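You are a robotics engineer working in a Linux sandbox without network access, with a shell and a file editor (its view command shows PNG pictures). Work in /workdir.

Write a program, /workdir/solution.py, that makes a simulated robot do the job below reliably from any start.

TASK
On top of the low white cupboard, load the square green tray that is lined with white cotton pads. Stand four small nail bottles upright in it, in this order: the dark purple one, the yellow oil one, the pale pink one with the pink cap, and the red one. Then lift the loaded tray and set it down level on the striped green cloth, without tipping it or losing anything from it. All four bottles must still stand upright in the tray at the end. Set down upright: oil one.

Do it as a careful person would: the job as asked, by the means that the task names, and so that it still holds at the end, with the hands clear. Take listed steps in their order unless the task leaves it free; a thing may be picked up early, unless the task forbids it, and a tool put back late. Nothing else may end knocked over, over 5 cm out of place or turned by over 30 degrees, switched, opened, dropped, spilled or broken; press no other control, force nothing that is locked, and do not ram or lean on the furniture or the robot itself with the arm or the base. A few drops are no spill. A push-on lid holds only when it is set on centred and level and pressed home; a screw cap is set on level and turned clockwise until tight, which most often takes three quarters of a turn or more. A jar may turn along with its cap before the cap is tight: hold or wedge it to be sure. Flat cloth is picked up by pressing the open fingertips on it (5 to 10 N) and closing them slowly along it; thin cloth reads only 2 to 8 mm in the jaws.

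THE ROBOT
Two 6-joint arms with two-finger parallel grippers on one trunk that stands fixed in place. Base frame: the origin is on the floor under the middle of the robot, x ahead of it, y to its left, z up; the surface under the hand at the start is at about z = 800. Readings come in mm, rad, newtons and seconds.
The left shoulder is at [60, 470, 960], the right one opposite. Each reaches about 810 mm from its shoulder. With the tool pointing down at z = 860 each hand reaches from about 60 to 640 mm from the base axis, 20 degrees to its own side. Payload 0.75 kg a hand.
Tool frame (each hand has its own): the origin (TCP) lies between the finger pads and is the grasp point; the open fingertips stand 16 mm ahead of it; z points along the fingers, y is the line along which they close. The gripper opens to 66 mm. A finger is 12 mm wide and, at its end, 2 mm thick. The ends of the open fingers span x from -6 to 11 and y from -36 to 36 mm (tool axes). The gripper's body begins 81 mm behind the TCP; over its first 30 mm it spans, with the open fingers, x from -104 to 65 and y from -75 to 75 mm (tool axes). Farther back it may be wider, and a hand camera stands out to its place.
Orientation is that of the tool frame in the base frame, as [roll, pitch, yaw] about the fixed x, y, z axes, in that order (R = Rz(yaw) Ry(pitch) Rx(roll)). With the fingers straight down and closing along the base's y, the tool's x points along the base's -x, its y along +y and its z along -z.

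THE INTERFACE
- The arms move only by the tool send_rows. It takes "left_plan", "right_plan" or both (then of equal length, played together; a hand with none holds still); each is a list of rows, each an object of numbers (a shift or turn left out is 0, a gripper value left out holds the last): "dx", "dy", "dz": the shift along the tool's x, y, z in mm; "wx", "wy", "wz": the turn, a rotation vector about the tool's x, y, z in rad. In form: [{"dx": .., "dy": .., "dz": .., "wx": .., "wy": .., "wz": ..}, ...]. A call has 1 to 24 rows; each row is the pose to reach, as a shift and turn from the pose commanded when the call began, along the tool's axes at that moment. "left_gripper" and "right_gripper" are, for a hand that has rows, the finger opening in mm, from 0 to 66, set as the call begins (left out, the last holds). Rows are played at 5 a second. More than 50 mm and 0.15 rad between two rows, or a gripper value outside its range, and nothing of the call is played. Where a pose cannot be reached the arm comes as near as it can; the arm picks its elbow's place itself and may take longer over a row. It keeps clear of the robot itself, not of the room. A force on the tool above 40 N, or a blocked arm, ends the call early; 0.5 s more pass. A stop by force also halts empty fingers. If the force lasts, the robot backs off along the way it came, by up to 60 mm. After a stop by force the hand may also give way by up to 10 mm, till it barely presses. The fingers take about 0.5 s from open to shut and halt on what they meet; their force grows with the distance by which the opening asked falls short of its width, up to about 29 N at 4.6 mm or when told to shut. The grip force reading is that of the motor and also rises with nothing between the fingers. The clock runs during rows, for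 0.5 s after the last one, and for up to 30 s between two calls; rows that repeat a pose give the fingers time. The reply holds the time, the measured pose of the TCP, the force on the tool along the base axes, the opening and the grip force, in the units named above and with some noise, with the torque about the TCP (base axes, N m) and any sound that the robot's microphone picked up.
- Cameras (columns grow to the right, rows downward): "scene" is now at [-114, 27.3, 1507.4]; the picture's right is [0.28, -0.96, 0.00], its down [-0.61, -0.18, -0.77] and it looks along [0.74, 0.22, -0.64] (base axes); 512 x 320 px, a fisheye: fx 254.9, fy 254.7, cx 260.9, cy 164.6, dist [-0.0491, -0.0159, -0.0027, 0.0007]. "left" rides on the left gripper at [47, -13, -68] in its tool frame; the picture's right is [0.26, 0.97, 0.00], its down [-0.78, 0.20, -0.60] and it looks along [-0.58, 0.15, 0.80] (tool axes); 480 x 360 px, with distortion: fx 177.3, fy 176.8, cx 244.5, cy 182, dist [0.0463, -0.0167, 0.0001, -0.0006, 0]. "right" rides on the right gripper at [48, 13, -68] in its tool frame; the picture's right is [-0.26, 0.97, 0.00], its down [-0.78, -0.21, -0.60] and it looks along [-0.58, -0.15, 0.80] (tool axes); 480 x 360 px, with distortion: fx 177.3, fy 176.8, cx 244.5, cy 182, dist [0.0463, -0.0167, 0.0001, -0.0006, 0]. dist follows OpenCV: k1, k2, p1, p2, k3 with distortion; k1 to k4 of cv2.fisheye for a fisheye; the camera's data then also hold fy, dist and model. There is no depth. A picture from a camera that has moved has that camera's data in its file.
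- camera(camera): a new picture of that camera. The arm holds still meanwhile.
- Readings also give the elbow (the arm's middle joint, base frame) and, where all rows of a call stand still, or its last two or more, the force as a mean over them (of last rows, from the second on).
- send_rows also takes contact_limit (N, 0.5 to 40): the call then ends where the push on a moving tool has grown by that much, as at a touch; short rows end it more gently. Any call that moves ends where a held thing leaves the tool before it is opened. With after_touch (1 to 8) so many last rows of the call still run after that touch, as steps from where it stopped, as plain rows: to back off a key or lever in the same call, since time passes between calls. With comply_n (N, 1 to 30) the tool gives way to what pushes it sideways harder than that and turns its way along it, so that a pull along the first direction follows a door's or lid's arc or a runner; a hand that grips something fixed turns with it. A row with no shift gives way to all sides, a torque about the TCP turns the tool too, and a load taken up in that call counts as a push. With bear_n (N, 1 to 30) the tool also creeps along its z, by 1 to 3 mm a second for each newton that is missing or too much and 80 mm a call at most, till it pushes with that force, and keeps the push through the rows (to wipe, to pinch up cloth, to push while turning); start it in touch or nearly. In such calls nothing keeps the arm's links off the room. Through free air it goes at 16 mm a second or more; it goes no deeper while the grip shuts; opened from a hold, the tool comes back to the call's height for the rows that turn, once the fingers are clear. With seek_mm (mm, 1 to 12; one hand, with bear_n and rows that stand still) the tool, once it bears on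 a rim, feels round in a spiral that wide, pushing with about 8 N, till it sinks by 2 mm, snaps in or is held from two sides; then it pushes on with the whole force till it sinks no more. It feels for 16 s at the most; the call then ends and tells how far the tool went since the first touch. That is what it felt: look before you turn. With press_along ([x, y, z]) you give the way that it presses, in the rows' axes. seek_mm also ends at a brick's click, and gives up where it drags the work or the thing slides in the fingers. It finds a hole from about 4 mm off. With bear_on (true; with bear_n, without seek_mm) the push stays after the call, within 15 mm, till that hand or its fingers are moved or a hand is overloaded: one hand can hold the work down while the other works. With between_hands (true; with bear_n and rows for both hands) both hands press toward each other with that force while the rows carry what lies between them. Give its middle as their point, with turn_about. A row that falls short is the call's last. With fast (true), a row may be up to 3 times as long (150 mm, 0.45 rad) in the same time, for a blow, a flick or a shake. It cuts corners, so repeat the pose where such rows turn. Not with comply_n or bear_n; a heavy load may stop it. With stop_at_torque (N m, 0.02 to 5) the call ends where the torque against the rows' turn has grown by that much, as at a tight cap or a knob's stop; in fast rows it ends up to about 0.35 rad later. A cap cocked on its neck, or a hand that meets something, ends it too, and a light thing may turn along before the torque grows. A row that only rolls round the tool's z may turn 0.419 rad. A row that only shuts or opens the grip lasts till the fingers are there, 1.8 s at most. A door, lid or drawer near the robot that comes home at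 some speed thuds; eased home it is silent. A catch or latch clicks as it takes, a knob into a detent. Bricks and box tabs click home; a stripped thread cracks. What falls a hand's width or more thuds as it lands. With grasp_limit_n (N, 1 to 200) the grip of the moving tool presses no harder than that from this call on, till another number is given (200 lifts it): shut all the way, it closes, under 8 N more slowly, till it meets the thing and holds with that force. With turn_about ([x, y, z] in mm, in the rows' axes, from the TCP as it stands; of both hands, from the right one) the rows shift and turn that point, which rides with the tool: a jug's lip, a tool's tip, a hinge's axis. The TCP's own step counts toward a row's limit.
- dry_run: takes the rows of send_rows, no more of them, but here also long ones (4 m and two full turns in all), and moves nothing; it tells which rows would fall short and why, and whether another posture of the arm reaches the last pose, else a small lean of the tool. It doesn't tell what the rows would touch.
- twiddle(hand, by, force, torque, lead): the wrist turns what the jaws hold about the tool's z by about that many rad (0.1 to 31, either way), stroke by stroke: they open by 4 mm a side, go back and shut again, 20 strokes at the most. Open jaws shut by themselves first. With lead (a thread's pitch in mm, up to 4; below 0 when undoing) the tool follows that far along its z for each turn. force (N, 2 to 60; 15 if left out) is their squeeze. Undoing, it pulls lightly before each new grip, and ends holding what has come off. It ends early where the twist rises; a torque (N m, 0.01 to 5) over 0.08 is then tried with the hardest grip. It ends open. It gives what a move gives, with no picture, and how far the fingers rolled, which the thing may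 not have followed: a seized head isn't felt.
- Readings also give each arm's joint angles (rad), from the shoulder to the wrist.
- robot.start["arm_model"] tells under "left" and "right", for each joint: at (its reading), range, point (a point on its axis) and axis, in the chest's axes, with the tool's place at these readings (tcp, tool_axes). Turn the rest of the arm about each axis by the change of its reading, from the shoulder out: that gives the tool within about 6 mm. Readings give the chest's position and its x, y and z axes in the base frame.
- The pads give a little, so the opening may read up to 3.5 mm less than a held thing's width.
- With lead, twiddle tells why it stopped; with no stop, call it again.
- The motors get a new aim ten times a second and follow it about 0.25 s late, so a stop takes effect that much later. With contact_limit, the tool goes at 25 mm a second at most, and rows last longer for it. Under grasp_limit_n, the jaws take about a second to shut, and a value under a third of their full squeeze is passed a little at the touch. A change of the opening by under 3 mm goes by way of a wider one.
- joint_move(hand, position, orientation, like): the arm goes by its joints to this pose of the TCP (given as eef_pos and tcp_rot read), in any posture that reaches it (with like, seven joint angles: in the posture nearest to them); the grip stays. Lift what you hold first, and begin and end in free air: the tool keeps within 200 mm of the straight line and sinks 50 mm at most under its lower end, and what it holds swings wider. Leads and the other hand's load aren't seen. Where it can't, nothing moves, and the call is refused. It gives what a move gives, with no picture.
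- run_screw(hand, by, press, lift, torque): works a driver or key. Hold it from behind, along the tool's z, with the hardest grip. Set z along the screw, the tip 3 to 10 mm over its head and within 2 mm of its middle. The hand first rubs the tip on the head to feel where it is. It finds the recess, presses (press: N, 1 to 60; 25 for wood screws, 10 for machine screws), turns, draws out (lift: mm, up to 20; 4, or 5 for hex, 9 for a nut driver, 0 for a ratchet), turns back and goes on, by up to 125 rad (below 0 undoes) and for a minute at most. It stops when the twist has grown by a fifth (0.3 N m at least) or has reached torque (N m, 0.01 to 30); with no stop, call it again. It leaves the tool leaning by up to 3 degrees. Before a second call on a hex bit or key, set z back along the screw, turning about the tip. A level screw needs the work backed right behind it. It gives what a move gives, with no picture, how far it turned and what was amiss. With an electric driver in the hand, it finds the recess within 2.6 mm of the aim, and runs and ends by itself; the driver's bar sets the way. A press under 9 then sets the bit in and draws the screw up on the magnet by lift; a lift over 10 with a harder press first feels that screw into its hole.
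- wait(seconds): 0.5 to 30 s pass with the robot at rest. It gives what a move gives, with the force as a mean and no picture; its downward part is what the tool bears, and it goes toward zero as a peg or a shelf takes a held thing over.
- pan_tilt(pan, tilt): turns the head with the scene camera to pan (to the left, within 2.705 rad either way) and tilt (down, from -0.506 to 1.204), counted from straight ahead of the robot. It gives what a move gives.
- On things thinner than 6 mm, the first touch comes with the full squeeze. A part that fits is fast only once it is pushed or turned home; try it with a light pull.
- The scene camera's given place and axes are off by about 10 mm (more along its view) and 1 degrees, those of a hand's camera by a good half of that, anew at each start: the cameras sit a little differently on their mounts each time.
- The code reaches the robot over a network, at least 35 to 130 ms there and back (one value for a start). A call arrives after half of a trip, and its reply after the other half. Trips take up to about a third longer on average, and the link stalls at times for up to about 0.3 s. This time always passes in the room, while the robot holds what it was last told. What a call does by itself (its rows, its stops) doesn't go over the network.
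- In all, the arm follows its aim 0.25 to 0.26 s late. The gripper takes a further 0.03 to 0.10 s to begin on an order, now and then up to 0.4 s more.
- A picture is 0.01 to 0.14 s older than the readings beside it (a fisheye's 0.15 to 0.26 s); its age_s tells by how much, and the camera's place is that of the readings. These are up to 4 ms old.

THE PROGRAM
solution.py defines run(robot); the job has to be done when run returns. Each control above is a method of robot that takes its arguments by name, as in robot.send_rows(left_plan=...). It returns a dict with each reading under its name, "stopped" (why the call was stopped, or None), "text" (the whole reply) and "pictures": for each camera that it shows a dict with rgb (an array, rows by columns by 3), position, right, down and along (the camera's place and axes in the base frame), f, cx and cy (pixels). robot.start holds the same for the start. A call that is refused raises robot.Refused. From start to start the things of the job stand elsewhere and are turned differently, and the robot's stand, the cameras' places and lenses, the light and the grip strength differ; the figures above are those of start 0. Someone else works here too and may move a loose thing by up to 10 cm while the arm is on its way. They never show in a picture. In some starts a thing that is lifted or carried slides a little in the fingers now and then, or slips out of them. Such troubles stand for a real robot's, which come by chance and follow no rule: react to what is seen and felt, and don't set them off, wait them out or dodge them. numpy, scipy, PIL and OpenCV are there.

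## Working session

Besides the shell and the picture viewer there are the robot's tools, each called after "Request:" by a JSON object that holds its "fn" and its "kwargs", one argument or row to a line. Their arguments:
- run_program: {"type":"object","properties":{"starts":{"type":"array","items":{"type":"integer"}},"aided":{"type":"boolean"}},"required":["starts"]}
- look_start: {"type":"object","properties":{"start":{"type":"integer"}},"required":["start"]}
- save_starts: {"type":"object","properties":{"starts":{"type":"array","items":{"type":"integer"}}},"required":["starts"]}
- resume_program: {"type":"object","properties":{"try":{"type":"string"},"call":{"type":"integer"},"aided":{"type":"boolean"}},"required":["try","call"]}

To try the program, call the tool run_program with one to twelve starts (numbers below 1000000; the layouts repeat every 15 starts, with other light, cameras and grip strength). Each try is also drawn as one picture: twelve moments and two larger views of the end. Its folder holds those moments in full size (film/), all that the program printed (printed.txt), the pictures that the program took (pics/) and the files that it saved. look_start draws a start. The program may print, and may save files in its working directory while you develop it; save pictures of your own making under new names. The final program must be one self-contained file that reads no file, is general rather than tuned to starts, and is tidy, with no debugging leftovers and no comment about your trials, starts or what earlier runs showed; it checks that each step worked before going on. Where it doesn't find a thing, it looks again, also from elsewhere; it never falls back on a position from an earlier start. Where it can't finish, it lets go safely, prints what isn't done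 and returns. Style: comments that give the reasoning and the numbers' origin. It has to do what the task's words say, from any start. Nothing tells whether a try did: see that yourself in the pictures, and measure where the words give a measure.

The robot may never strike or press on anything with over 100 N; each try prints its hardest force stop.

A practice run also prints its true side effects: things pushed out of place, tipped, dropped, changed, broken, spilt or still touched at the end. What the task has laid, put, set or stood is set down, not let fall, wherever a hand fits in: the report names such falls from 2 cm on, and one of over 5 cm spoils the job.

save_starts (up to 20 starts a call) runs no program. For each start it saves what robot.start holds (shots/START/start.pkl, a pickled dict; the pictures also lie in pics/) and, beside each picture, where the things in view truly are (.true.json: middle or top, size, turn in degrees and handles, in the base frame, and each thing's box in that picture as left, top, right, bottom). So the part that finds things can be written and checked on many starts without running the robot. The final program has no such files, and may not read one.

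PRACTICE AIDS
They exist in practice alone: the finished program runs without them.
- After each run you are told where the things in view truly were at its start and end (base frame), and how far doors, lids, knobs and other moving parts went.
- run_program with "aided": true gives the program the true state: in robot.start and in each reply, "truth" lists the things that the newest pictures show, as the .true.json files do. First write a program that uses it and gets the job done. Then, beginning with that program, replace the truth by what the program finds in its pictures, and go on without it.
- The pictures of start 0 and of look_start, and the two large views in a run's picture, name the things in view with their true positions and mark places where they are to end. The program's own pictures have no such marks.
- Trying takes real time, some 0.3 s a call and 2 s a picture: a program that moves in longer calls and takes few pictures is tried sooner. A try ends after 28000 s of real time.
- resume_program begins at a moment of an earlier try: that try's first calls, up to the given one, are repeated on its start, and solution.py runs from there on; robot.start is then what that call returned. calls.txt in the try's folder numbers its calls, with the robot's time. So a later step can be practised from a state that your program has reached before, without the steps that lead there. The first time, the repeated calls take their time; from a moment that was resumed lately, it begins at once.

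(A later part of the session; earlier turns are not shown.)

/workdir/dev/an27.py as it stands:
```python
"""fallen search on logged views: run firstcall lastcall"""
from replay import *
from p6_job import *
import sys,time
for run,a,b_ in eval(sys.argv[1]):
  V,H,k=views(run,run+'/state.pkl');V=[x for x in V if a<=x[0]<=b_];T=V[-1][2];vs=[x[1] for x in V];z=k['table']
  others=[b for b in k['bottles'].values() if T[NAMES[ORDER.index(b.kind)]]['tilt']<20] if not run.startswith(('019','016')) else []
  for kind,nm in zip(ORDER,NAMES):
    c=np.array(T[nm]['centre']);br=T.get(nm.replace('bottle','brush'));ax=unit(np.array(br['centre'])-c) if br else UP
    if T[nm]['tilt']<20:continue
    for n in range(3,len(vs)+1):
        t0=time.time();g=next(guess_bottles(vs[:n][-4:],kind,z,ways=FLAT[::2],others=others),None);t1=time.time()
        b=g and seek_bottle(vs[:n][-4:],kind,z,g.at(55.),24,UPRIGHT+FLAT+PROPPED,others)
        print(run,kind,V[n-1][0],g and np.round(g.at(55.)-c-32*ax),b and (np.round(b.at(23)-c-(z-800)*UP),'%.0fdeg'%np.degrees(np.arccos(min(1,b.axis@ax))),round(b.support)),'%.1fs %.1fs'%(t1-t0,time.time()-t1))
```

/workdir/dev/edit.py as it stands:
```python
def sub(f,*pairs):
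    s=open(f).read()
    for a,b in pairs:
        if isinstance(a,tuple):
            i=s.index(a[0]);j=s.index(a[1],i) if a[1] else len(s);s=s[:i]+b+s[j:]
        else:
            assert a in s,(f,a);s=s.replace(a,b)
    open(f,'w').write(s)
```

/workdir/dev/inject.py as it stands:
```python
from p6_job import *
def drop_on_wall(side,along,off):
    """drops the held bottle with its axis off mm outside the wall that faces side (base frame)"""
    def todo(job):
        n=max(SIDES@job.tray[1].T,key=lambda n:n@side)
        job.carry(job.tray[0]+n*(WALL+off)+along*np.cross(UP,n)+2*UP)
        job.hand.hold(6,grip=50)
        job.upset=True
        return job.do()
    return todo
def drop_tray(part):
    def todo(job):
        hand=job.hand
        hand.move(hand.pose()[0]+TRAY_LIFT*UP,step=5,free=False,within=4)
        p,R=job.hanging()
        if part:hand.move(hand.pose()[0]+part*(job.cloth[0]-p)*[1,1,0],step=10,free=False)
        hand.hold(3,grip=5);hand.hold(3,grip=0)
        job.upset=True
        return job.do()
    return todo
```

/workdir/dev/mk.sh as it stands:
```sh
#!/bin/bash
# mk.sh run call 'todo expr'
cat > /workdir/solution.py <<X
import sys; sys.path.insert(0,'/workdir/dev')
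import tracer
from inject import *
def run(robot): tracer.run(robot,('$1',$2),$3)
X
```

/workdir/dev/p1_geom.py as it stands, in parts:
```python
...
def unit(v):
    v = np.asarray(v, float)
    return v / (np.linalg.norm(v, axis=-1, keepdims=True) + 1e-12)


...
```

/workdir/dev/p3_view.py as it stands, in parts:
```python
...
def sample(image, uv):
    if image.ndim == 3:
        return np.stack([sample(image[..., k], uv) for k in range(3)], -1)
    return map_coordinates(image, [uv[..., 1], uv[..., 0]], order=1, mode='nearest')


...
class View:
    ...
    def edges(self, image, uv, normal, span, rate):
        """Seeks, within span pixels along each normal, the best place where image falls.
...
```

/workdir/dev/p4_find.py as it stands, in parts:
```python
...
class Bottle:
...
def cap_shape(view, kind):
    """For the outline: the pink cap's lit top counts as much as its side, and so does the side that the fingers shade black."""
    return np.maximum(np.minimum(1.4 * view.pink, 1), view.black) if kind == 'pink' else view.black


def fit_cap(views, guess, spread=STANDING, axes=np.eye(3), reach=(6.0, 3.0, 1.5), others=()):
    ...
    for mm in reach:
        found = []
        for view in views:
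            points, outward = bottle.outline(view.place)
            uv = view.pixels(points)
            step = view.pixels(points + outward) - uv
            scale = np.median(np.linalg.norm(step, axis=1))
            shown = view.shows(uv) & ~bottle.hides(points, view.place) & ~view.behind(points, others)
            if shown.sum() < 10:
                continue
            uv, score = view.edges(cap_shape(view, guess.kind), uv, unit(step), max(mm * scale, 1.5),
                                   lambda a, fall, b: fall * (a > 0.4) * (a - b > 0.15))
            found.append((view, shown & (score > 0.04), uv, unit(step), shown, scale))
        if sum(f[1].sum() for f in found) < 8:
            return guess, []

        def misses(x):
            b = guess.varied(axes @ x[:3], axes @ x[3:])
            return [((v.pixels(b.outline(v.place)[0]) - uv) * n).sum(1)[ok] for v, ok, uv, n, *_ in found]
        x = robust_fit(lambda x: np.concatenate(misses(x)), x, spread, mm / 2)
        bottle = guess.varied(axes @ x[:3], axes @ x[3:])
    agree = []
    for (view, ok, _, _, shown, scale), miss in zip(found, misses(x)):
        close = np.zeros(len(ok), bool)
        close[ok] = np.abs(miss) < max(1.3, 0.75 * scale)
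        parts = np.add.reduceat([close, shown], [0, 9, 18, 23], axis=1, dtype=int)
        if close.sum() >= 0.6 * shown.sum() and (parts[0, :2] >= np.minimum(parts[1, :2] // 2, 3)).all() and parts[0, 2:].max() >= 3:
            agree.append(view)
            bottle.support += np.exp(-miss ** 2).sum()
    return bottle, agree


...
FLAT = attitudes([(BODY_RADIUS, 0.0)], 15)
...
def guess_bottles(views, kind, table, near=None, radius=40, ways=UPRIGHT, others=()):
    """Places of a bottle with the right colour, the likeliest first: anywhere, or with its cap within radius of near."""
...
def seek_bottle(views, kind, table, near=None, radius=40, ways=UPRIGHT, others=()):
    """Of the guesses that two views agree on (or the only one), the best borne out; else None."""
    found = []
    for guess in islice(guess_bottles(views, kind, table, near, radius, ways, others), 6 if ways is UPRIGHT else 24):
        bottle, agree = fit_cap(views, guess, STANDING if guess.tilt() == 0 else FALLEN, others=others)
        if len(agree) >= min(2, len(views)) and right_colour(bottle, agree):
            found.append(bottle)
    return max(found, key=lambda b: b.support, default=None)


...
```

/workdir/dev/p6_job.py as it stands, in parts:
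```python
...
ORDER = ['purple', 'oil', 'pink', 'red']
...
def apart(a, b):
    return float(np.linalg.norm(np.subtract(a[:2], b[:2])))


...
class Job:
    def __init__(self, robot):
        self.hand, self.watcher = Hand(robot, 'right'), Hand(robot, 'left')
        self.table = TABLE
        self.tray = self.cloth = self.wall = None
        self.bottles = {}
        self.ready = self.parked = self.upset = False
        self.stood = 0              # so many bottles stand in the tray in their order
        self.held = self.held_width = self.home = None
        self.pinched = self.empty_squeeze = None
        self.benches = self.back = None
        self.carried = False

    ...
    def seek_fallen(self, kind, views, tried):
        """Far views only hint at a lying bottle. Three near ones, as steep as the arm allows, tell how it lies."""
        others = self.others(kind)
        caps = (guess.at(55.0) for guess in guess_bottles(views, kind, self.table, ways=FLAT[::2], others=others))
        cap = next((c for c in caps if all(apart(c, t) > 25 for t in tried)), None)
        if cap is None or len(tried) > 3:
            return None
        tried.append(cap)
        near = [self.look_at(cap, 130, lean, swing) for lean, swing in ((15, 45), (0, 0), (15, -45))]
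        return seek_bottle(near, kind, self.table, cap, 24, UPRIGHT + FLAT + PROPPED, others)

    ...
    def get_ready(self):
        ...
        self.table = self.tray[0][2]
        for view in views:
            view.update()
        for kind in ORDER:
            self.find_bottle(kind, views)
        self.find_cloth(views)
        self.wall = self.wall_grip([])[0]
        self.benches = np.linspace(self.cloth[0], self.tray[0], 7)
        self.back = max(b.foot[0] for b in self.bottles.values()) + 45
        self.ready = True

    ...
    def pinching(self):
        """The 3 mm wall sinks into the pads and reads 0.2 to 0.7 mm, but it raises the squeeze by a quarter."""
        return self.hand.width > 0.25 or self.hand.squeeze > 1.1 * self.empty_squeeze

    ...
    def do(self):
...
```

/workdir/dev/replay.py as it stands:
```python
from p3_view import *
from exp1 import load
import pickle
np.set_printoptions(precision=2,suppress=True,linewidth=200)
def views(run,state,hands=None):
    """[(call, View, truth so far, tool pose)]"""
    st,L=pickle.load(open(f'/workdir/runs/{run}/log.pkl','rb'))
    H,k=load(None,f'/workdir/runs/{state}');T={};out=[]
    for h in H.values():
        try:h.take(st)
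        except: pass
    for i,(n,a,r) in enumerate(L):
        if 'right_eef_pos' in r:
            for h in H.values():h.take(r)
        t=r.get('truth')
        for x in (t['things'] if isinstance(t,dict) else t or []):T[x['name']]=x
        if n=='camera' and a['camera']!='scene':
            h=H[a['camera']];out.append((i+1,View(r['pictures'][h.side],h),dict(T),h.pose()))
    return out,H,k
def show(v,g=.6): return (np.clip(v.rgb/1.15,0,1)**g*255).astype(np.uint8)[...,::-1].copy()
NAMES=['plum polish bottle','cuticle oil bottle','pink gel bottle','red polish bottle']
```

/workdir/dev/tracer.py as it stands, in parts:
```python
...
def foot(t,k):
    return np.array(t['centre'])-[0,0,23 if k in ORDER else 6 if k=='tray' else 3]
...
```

View /workdir/view/a.png

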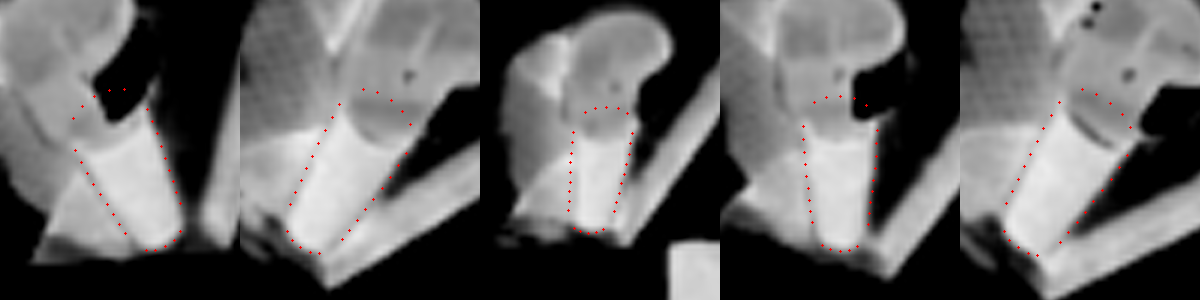

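```bash
cd /workdir/dev; python - <<'E'
from edit import sub
sub('p4_find.py',
("""            if shown.sum() < 10:
                continue
            uv, score = view.edges(cap_shape(view, guess.kind), uv, unit(step), max(mm * scale, 1.5),
                                   lambda a, fall, b: fall * (a > 0.4) * (a - b > 0.15))
""","""            if shown.sum() < 10:
                continue
            image = cap_shape(view, guess.kind)
            blends = sample(image, uv + 3 * unit(step)) > 0.62        # against a deep shadow no edge can be asked for
            uv, score = view.edges(image, uv, unit(step), max(mm * scale, 1.5), lambda a, fall, b: fall * (a > 0.4) * (a - b > 0.15))
            shown &= (score > 0.04) | ~blends
"""),
("if close.sum() >= 0.6 * shown.sum() and","if close.sum() >= max(0.6 * shown.sum(), 8) and"),
("""            found.append(bottle)
    return max(found, key=lambda b: b.support, default=None)""","""            # The pink cap looks much the same from either end; the body's faint pink tells which way it lies.
            hue, strength = bottle.hue(agree)
            found.append((bottle.support * (1 + 15 * min(strength, 0.025) * np.cos(hue - 0.8) * (kind == 'pink')), bottle))
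    return max(found, key=lambda f: f[0])[1] if found else None"""))
sub('p6_job.py',("guess_bottles(views, kind, self.table, ways=FLAT[::2], others=others))","guess_bottles(views, kind, self.table, self.bottles[kind].foot, 210, FLAT[::2], others))"))
E
sed -i 's/kind,z,ways=FLAT\[::2\],others=others)/kind,z,c+[-30,40,0],210,FLAT[::2],others)/' an27.py
cat > reg_seek.py <<'E'
"""standing search on the start views, on single hover views and with the bottle's kind absent"""
from replay import *
from p6_job import *
import sys,glob,re
for d in sorted(sum([glob.glob(f'/workdir/runs/{a}*') for a in sys.argv[1:]],[])):
    run=d.split('/')[-1];m=re.findall(r'(\d+) \S+ get_ready miss',open(d+'/trace.txt').read())
    if not m:continue
    V,H,k=views(run,run+'/state.pkl');c0=int(m[-1]);A=[x for x in V if c0-29<=x[0]<=c0];T=A[-1][2];z=k['table'];out=[]
    for vs in([x[1] for x in A],[x[1] for x in A[:3]]):
      for kind,nm in zip(ORDER,NAMES):
        b=seek_bottle(vs,kind,z);out.append('%.0f'%apart(b.foot,T[nm]['centre']) if b else '-')
      out.append('|')
    vs=[x for x in V if x[1].hand.side=='right'][-3:];T=V[-1][2]
    for kind,nm in zip(ORDER,NAMES):
        b=seek_bottle([x[1] for x in vs],kind,z);out.append('%.0f'%apart(b.foot,T[nm]['centre']) if b else '-')
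    print(run,*out)
E
python an27.py "[('020_start17',14,24),('017_start17',149,156),('019_start15',9,16)]" & python reg_seek.py 013 014 017 018 > /tmp/seek.txt; wait; cat /tmp/seek.txt;  python reg_cap.py 017 018 2>/dev/null
```

```text
020_start17 purple 19 [ 2. -4.  3.] (array([ 7., -2.,  1.]), '3deg', 38) 0.6s 1.0s
020_start17 purple 21 [ 2. -4.  3.] (array([ 4., -1.,  1.]), '2deg', 31) 0.8s 1.2s
020_start17 purple 23 [ 2. -4.  3.] (array([ 4., -0., -3.]), '6deg', 46) 0.8s 1.3s
020_start17 oil 19 [-182.  230.    0.] None 0.5s 0.7s
020_start17 oil 21 [-182.  230.    0.] None 0.7s 0.7s
020_start17 oil 23 [-182.  230.    0.] None 0.6s 0.8s
020_start17 pink 19 [6. 3. 2.] (array([  5., -57.,  -4.]), '159deg', 35) 0.5s 3.1s
020_start17 pink 21 [ -72. -129.    2.] None 0.7s 2.1s
020_start17 pink 23 [6. 3. 2.] (array([ 4., -1.,  2.]), '5deg', 54) 0.6s 3.9s
020_start17 red 19 [ 5. -5.  2.] (array([ 2., -1.,  3.]), '3deg', 32) 0.4s 1.3s
020_start17 red 21 [ 5. -5.  2.] (array([-0., -1., -1.]), '8deg', 50) 0.6s 1.9s
020_start17 red 23 [8. 1. 2.] (array([ 4., -1., -3.]), '6deg', 58) 0.6s 1.4s
017_start17 pink 153 [-22. -19.  -7.] (array([10., -4.,  0.]), '20deg', 21) 0.4s 1.8s
017_start17 pink 155 [11.  5. -7.] (array([26., 49., -0.]), '152deg', 24) 0.6s 2.3s
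017_start17 pink 156 [11.  5. -7.] (array([27., 51., -2.]), '153deg', 25) 0.7s 2.2s
019_start15 pink 13 [0. 3. 3.] (array([-5., -1.,  7.]), '14deg', 50) 0.4s 2.3s
019_start15 pink 15 [0. 0. 3.] (array([-3.,  2.,  4.]), '8deg', 67) 0.6s 3.4s
013_start2 7 8 7 8 | 6 8 - 8 | 5 4 6 8
013_start3 6 7 6 6 | 5 6 9 6 | 4 5 4 6
014_start10 11 13 12 12 | 10 13 14 12 | 9 9 7 7
014_start11 13 15 13 12 | 12 15 14 12 | 7 9 10 8
014_start4 5 7 9 7 | 5 9 7 7 | 4 5 5 5
014_start5 4 4 3 2 | 4 3 7 2 | 4 3 3 -
014_start6 12 11 15 15 | 11 10 15 15 | 9 10 11 12
014_start7 11 14 9 12 | 9 13 9 10 | 9 11 9 11
014_start8 6 7 4 5 | 5 6 - 4 | 3 4 6 6
014_start9 12 15 13 15 | 12 15 9 14 | 10 9 10 13
017_start12 8 9 4 9 | 9 9 3 8 | 6 7 8 9
017_start13 5 6 6 5 | 6 6 4 6 | 3 4 4 3
017_start15 1 3 3 4 | 2 2 - 3 | 2 2 - 3
017_start16 1 3 2 4 | 1 4 2 4 | 1 2 3 2
017_start17 6 8 9 6 | 5 6 7 6 | 4 4 - 4
017_start19 5 6 6 9 | 6 5 8 8 | 5 6 7 7
017_start20 4 4 7 8 | 6 5 5 8 | 7 3 6 6
017_start21 7 5 6 8 | 6 6 10 7 | 8 6 8 7
018_start14 3 4 6 5 | 1 4 5 5 | 6 6 3 3
018_start15 0 2 3 3 | 1 1 - 2 | 1 1 1 2
018_start17 6 9 8 7 | 5 7 8 7 | 4 4 6 6
('grasp', False) 84 agree 1.000 mean [-0.02 -0.04  0.46] sd [0.64 0.51 0.57]
('grasp', True) 52 agree 1.000 mean [-0.15 -0.7   0.4 ] sd [0.75 0.43 0.74]
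('held', False) 124 agree 1.000 mean [-0.17 -0.1   0.1 ] sd [0.65 0.59 0.65]
('held', True) 38 agree 1.000 mean [-0.47 -0.44 -0.37] sd [1.07 0.72 1.11]
('hover', False) 124 agree 0.992 mean [ 0.48  0.61 -0.54] sd [0.96 0.67 0.66]
('hover', True) 42 agree 1.000 mean [-0.16 -0.03  0.54] sd [1.01 0.71 0.92]
3
('017_start13', 103, 'red', 'hover', 0, [-7.5, 0.5, -0.0])
('017_start16', 90, 'pink', 'held', 1, [-4.5, -2.5, 3.7])
('017_start16', 90, 'pink', 'held', 1, [-4.3, -2.3, 3.5])
```

```bash
cd /workdir/dev; python - <<'E'
from edit import sub
sub('p6_job.py',
("cap = next((c for c in caps if all(apart(c, t) > 25 for t in tried)), None)","cap = next((c for c in caps if c[0] > self.front and all(apart(c, t) > 25 for t in tried)), None)"),
("self.benches = self.back = None","self.benches = self.front = self.back = None"),
("        self.back = max(b.foot[0]","        self.front = min(self.cloth[0][0] - CLOTH_HALF, self.tray[0][0] - TRAY_HALF) - 30\n        self.back = max(b.foot[0]"))
E
cat >> inject.py <<'E'
def fix(job):
    if job.front is None: job.front=job.cloth[0][0]-130
    if len(job.benches)==1: job.benches=np.linspace(job.cloth[0],job.benches[0],7)
def refind(**was):
    def todo(job):
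        fix(job)
        for k,p in was.items(): job.bottles[k]=Bottle(k,np.r_[p,job.table+5])
        job.upset=True
        return job.do()
    return todo
E
sed -i 's/^        n=max(SIDES/        fix(job);n=max(SIDES/; s/^        hand=job.hand$/        hand=job.hand;fix(job);job.empty_squeeze=job.empty_squeeze or .78*hand.reply["right_finger_force"]/' inject.py
./mk.sh 017_start17 155 'refind(pink=(468,-259))'; python -c "import inject"
```

```text
(no output)
```

Request:
{"fn": "resume_program", "kwargs": {
  "try": "runs/017_start17",
  "call": 155,
  "aided": true
}}

```text
start 17: the program ran to its end; ended at 428 s after 65 calls; force stops 0; side effects: pink gel tipped; picture: runs/021_start17/film.png
truly, at the start (base frame, mm): plum polish bottle middle [545.0, -90.0, 823.0], turned -90.0 degrees; pad tray top [411.0, -8.0, 804.0], turned -90.0 degrees; cuticle oil bottle middle [545.0, 10.0, 823.0], turned -90.0 degrees; pink gel bottle middle [500.0, 100.0, 823.0], turned -90.0 degrees; red polish bottle middle [390.0, 110.0, 823.0], turned -90.0 degrees; cotton pad tray middle [411.0, -8.0, 806.0], turned -90.0 degrees; small terry cloth middle [427.0, -252.0, 803.0], its own corners [[328.0, -148.0, 803.0], [322.0, -346.0, 803.0], [521.0, -352.0, 803.0], [527.0, -155.0, 803.0]], 100% lying open; spray bottle trigger middle [363.0, 310.0, 1025.0], turned to -0.0 degrees (shut 0.0, open 20.0); red polish brush middle [390.0, 110.0, 841.0], turned -90.0 degrees; spray bottle middle [400.0, 310.0, 935.0], turned 0.0 degrees; pink gel brush middle [500.0, 100.0, 841.0], turned -90.0 degrees; cotton pad middle [386.0, -42.0, 802.0], its own corners [[360.0, -13.0, 802.0], [361.0, -64.0, 802.0], [411.0, -70.0, 802.0], [410.0, -19.0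, 802.0]], 100% lying open; cotton pad middle [385.0, 18.0, 802.0], its own corners [[361.0, 48.0, 802.0], [359.0, -2.0, 802.0], [409.0, -11.0, 802.0], [410.0, 39.0, 802.0]], 100% lying open; cotton pad middle [446.0, -41.0, 802.0], its own corners [[417.0, -15.0, 802.0], [423.0, -65.0, 802.0], [474.0, -66.0, 802.0], [468.0, -16.0, 802.0]], 100% lying open; plum polish brush middle [545.0, -90.0, 841.0], turned -90.0 degrees; cotton pad middle [445.0, 19.0, 802.0], its own corners [[418.0, 46.0, 802.0], [422.0, -4.0, 802.0], [472.0, -8.0, 802.0], [469.0, 43.0, 802.0]], 100% lying open
truly, at the end (base frame, mm): plum polish bottle middle [396.0, -208.0, 830.0], turned -71.0 degrees; pad tray top [425.0, -241.0, 809.0], turned -91.0 degrees; cuticle oil bottle middle [387.0, -254.0, 831.0], turned -81.0 degrees; pink gel bottle middle [470.0, -232.0, 822.0], turned -36.0 degrees; red polish bottle middle [456.0, -205.0, 830.0], turned -81.0 degrees; cotton pad tray middle [425.0, -241.0, 811.0], turned -91.0 degrees; small terry cloth middle [428.0, -250.0, 804.0], its own corners [[328.0, -149.0, 803.0], [325.0, -344.0, 803.0], [519.0, -346.0, 803.0], [526.0, -153.0, 803.0]], 100% lying open; plum polish brush middle [396.0, -208.0, 848.0], turned -71.0 degrees; red polish brush middle [456.0, -205.0, 848.0], turned -81.0 degrees; cuticle oil brush middle [387.0, -252.0, 848.0], turned -81.0 degrees; pink gel brush middle [477.0, -216.0, 823.0], turned -36.0 degrees; cotton pad middle [400.0, -217.0, 807.0], its own corners [[377.0, -186.0, 807.0], [373.0, -236.0, 807.0], [423.0, -247.0, 807.0], [426.0, -197.0, 807.0]], 100% lying open; cotton pad middle [461.0, -216.0, 807.0], its own corners [[433.0, -189.0, 807.0], [437.0, -240.0, 807.0], [488.0, -243.0, 807.0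], [484.0, -193.0, 807.0]], 100% lying open; cotton pad middle [399.0, -276.0, 811.0], its own corners [[374.0, -249.0, 807.0], [375.0, -298.0, 812.0], [425.0, -303.0, 812.0], [424.0, -256.0, 807.0]], 100% lying open; cotton pad middle [460.0, -274.0, 811.0], its own corners [[432.0, -249.0, 807.0], [437.0, -298.0, 812.0], [487.0, -301.0, 811.0], [483.0, -251.0, 807.0]], 100% lying open; hand cream tube middle [620.0, -50.0, 865.0], turned 90.0 degrees
truly, parts that move: spray bottle trigger turns from 0 (shut) to 20 (open) degrees: -0 at the start, -0 to -0 on the way, -0 at the end; body lotion pump bottle pump slides from 0 (shut) to 13 (open) mm: -0 at the start, -0 to -0 on the way, -0 at the end
Trying again: the fallen pink bottle cannot be got at.
Trying again: the fallen pink bottle cannot be got at.
Trying again: the fallen pink bottle cannot be got at.
Trying again: the fallen pink bottle cannot be got at.
Trying again: the fallen pink bottle cannot be got at.
```

```bash
cd /workdir/dev; cut -c1-220 ../runs/021_start17/trace.txt
```

```text
0 0s free_hand
13 314s survey tray (4.5,-0.2,0.0) cloth (4.0,4.0,-1.0) (4.5,-0.1,-1.0) (3.6,-1.6,-2.1) (-2.9,-21.0,13.2) (4.5,0.9,-1.0) 2 True true (425.0,-241.0,805.0) tilt 0 yaw -91.0
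13 fetch MISHAP the fallen pink bottle cannot be got at
13 314s free_hand
26 343s survey tray (4.3,-0.0,0.0) cloth (4.0,4.0,-1.0) (4.0,0.0,-1.1) (3.6,-1.3,-2.1) (-2.3,-20.4,10.3) (4.5,1.2,-0.9) 2 True true (425.0,-241.0,805.0) tilt 0 yaw -91.0
26 fetch MISHAP the fallen pink bottle cannot be got at
26 343s free_hand
39 372s survey tray (4.3,-0.2,0.0) cloth (4.0,4.0,-1.0) (4.0,-0.3,-1.0) (3.8,-1.5,-2.0) (-4.9,-21.6,25.5) (4.3,1.0,-0.9) 2 True true (425.0,-241.0,805.0) tilt 0 yaw -91.0
39 fetch MISHAP the fallen pink bottle cannot be got at
39 372s free_hand
52 399s survey tray (4.2,-0.3,0.0) cloth (4.0,4.0,-1.0) (3.8,-0.1,-1.0) (3.6,-1.4,-1.9) (-2.7,-20.9,12.7) (4.4,1.0,-0.8) 2 True true (425.0,-241.0,805.0) tilt 0 yaw -91.0
52 fetch MISHAP the fallen pink bottle cannot be got at
52 399s free_hand
65 428s survey tray (4.2,-0.3,0.0) cloth (4.0,4.0,-1.0) (4.1,-0.4,-1.0) (3.7,-1.7,-1.9) (-3.9,-25.7,13.4) (4.2,0.7,-0.8) 2 True true (425.0,-241.0,805.0) tilt 0 yaw -91.0
65 fetch MISHAP the fallen pink bottle cannot be got at
RESULT False
```

```bash
cd /workdir; ls; wc -l dev/p*.py
```

```text
cams.py
crop.py
dev
mont.py
pics
runs
shots
solution.py
start0
summ.py
view
   69 dev/p1_geom.py
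  190 dev/p2_arm.py
  321 dev/p3_view.py
  212 dev/p4_find.py
  202 dev/p5_plan.py
  649 dev/p6_job.py
   11 dev/plot.py
 1654 total
```

```bash
cd /workdir/dev; cat p1_geom.py p2_arm.py
```

```text
from itertools import islice, permutations, product

import cv2
import numpy as np
from scipy.ndimage import gaussian_filter1d, map_coordinates
from scipy.optimize import least_squares
from scipy.spatial.transform import Rotation

UP = np.array([0.0, 0.0, 1.0])


def unit(v):
    v = np.asarray(v, float)
    return v / (np.linalg.norm(v, axis=-1, keepdims=True) + 1e-12)


def turn(w):
    """Rotation matrix of a rotation vector."""
    return cv2.Rodrigues(np.asarray(w, float).reshape(3))[0]


def turn_of(R):
    return Rotation.from_matrix(R).as_rotvec()


def yawed(a):
    return turn(a * UP)


def wrap(a, period=2 * np.pi):
    return (a + period / 2) % period - period / 2


def heading(a):
    return np.array([np.cos(a), np.sin(a), 0.0])


def bearing(v):
    return float(np.arctan2(v[1], v[0]))


def pointing(azimuth, lean):
    """Tool axes: fingers down, their tips swung by lean towards azimuth, closing level."""
    return yawed(azimuth) @ turn([0, -lean, 0]) @ np.diag([-1.0, 1.0, -1.0])


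def levelling(a, b):
    """The least turn that takes the direction a to b."""
    w = np.cross(a, b)
    return turn(unit(w) * np.arctan2(np.linalg.norm(w), a @ b))


def eased(length, step):
    """Fractions of a way that start and end gently, at most step apart."""
    n = int(np.ceil(length / step * np.pi / 2 + 1e-6))
    return (1 - np.cos(np.pi * np.arange(1, n + 1) / n)) / 2


def robust_fit(misses, x, spread, scale):
    """Least squares with Cauchy's loss on misses(x) (pixels), which lets wrong edges go, and x held near 0 by spread."""
    for _ in range(8):
        r = misses(x)
        J = np.stack([(misses(x + 1e-3 * d) - r) / 1e-3 for d in np.diag(spread)], 1)
        w = 1 / (1 + (r / scale) ** 2)
        step = np.linalg.solve(J.T @ (J * w[:, None]) + np.eye(len(x)), -J.T @ (w * r) - x / spread)
        x = x + step * spread
        if np.abs(J @ step).max() < 0.02:
            break
    return x
from p1_geom import *
#--
JOINTS = [0, 1, 3, 4, 5, 6]     # the third of the seven readings is no joint


LAG = np.radians([[0, 0, 0.1, 0], [-0.7, -0.25, 1.1, 0.12], [0.05, 0, 0.35, 0], [0, 0, 0.2, 0], [-0.15, 0, 0.2, 0], [0, 0, 0.25, 0]])
LAG_SPREAD = np.radians(np.outer([0.05, 0.3, 0.2, 0.15, 0.15, 0.15], [1, 0.4, 0.8, 0.25]))
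LAG_NOISE = np.radians(0.22)


class Mishap(Exception):
    """A step didn't work; it may be tried again."""


class Chain:
    """An arm's kinematics from robot.start['arm_model']."""

    def __init__(self, model, chest, axes):
        self.at = np.array(model['at'])[JOINTS]
        self.range = np.array(model['range'])[JOINTS]
        self.axes = unit(np.array(model['axis'])[JOINTS] @ axes)
        self.points = np.array(model['point'])[JOINTS] @ axes + chest
        self.tcp = np.array(model['tcp']) @ axes + chest
        self.tool = Rotation.from_matrix((np.array(model['tool_axes']) @ axes).T).as_matrix()
        self.shoulder = self.points[1]
        self.hand_length = np.linalg.norm(self.tcp - self.points[4])
        self.full_reach = np.linalg.norm(self.points[2] - self.points[1]) + np.linalg.norm(self.points[4] - self.points[2])

    def frames(self, q):
        """The TCP's place and axes, and each joint's axis and point."""
        R, t = np.eye(3), np.zeros(3)
        axes, points = np.empty((6, 3)), np.empty((6, 3))
        for j in range(6):
            axes[j], points[j] = R @ self.axes[j], R @ self.points[j] + t
            R = R @ turn(self.axes[j] * (q[j] - self.at[j]))
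            t = points[j] - R @ self.points[j]
        return R @ self.tcp + t, R @ self.tool, axes, points

    def pose(self, q):
        return self.frames(q)[:2]

    def jacobian(self, q):
        p, _, axes, points = self.frames(q)
        return np.vstack([np.cross(axes, p - points).T, axes.T])

    def solve(self, p, R, q):
        """Joint angles near q for this pose, or None."""
        q = np.array(q, float)
        for _ in range(60):
            now, axes_now, axes, points = self.frames(q)
            miss = np.r_[p - now, 200 * turn_of(R @ axes_now.T)]
            if miss @ miss < 1e-4:
                return q
            J = np.vstack([np.cross(axes, now - points).T, 200 * axes.T])
            step = J.T @ np.linalg.solve(J @ J.T + 9 * np.eye(6), miss)
            q = np.clip(q + step * min(1.0, 0.3 / (np.abs(step).max() + 1e-12)), *self.range.T)
        return None

    def slack(self, p, R):
        """How far (mm) the wrist is from the stretched arm's."""
        return self.full_reach - np.linalg.norm(p - self.hand_length * R[:, 2] - self.shoulder)


class Arm:
    def __init__(self, robot, side):
        start = robot.start
        self.robot, self.side = robot, side
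        self.chain = Chain(start['arm_model'][side], np.array(start['chest position']), np.array(start['chest axes']))
        self.q = self.chain.at.copy()
        self.offset = np.zeros(6)
        self.take(start)
        self.aim = self.q.copy()
        self.lag, self.lag_doubt = LAG.copy(), LAG_SPREAD[:, :, None] ** 2 * np.eye(4)

    def take(self, reply):
        s = self.side
        self.read_p = np.array(reply[s + '_eef_pos'], float)
        self.read_R = Rotation.from_euler('xyz', reply[s + '_tcp_rot']).as_matrix()
        joints = np.array(reply[s + '_joint angles'])[JOINTS]
        q = self.chain.solve(self.read_p, self.read_R, joints)
        self.q = joints if q is None else q
        self.width = reply[s + '_grip_width']
        self.squeeze = reply[s + '_finger_force']
        self.force = np.array(reply[s + '_force'])
        self.moment = np.array(reply[s + '_moment'])
        self.reply = reply

    def pose(self):
        return self.chain.pose(self.q + self.offset)

    def play(self, aims, grip=None, **options):
        p0, R0 = self.chain.pose(self.aim)
        rows = []
        for q in aims:
            p, R = self.chain.pose(q)
            rows.append(dict(zip(('dx', 'dy', 'dz', 'wx', 'wy', 'wz'), map(float, np.r_[R0.T @ (p - p0), turn_of(R0.T @ R)]))))
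        if grip is not None:
            options[self.side + '_gripper'] = float(grip)
        reply = self.robot.send_rows(**{self.side + '_plan': rows}, **options)
        self.take(reply)
        self.aim = self.q.copy() if reply['stopped'] else np.array(aims[-1])
        return reply

    def posture(self, p, R):
        """The joint angles for this pose with the wrist bent downward and no joint at its end, or None."""
        if self.chain.slack(p, R) < 8:
            return None
        azimuth = bearing(p - self.chain.hand_length * R[:, 2] - self.chain.shoulder)
        q = self.chain.solve(p, R, [azimuth, 0.3, 1.3, 0, 1.3, wrap(azimuth - bearing(np.cross(R[:, 1], UP)))])
        return q if q is not None and np.abs(q[:, None] - self.chain.range).min() > 0.1 and q[4] > 0.2 and abs(q[3]) < 1.7 else None

    def sweep(self, p, R, step):
        """Poses on the way there with all joints turning evenly, which twists none past its end; the height changes evenly too."""
        start, end = self.q + self.offset, self.posture(p, R)
        if end is None:
            raise Mishap('the %s arm cannot reach %s' % (self.side, np.round(p)))
        rates = np.array([self.chain.jacobian(start + t * (end - start)) @ (end - start) for t in (0, 0.5, 1)])
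        length = max(np.linalg.norm(rates[:, :3], axis=1).max(), 280 * np.linalg.norm(rates[:, 3:], axis=1).max())
        poses, z = [], self.pose()[0][2]
        for t in eased(length, step):
            place, axes = self.chain.pose(start + t * (end - start))
            poses.append((np.r_[place[:2], z + t * (p[2] - z)], axes))
        return poses

    def line(self, p, R, step):
        """Poses on the straight way there, at most step mm (and a like turn) apart."""
        p0, R0 = self.pose()
        w = turn_of(R @ R0.T)
        return [(p0 + (p - p0) * t, turn(w * t) @ R0) for t in eased(max(np.linalg.norm(p - p0), 280 * np.linalg.norm(w)), step)]

    def joints(self, poses):
        q, out = self.q + self.offset, []
        for p, R in poses:
            q = self.chain.solve(p, R, q)
            if q is None:
                raise Mishap('the %s arm cannot reach %s' % (self.side, np.round(p)))
            out.append(q - self.offset)
        return out

    def lag_terms(self, q, way):
        wrist = self.chain.frames(q)[3][4]
        out = np.full(6, (np.linalg.norm((wrist - self.chain.shoulder)[:2]) - 500) / 100)
        return np.stack([np.ones(6), out, way, way * out], 1)

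    def lead(self, q, way):
        return (self.lag * self.lag_terms(q, way)).sum(1)

    def learn(self, q, way, lag, joints):
        terms = self.lag_terms(q, way)
        for j in joints:
            gain = self.lag_doubt[j] @ terms[j]
            gain /= terms[j] @ gain + LAG_NOISE ** 2
            self.lag[j] += gain * np.clip(lag[j] - self.lag[j] @ terms[j], -0.015, 0.015)
            self.lag_doubt[j] -= np.outer(gain, terms[j] @ self.lag_doubt[j])

    def follow(self, poses, grip=None, free=True, again=None, **options):
        path = self.joints(poses)
        aims, before, first = [], self.q, self.q
        way = np.zeros(6)
        for q in path:
            way = np.where(np.abs(q - before) > np.radians(0.03), np.sign(q - before), way)
            if not aims:
                aims.append(before + self.lead(before, 0.85 * way))
            aims.append(q + self.lead(q, way))
            before = q
        if again is not None:
            aims[-1] += 0.8 * again * (again * way > 0)
        last = aims[-1]
        aims += [last, last, path[-1] + self.lead(path[-1], 0 * way)]
        while aims:
            part, aims = aims[:24], aims[24:]
            if self.play(part, grip, **options)['stopped']:
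                raise Mishap('the %s arm was stopped: %s' % (self.side, self.reply['stopped']))
            grip = None
        if free:
            self.learn(self.q, way, last - self.q, np.flatnonzero((self.q - first) * way > np.radians(0.15)))
        short = last - self.q - self.lead(self.q, way)
        return short * (short * way > 0)

    def move(self, p, R=None, step=30.0, within=None, grip=None, free=True, way=None, **options):
        p = np.asarray(p, float)
        R = self.pose()[1] if R is None else R
        short = self.follow(way or self.line(p, R, step), grip, free, **options)
        for _ in range(3):
            if within is None or np.linalg.norm(self.pose()[0] - p) < within:
                break
            short = self.follow(self.line(p, R, step), None, free, short, **options)

    def hold(self, rows=2, grip=None, **options):
        return self.play([self.aim] * rows, grip, **options)
```

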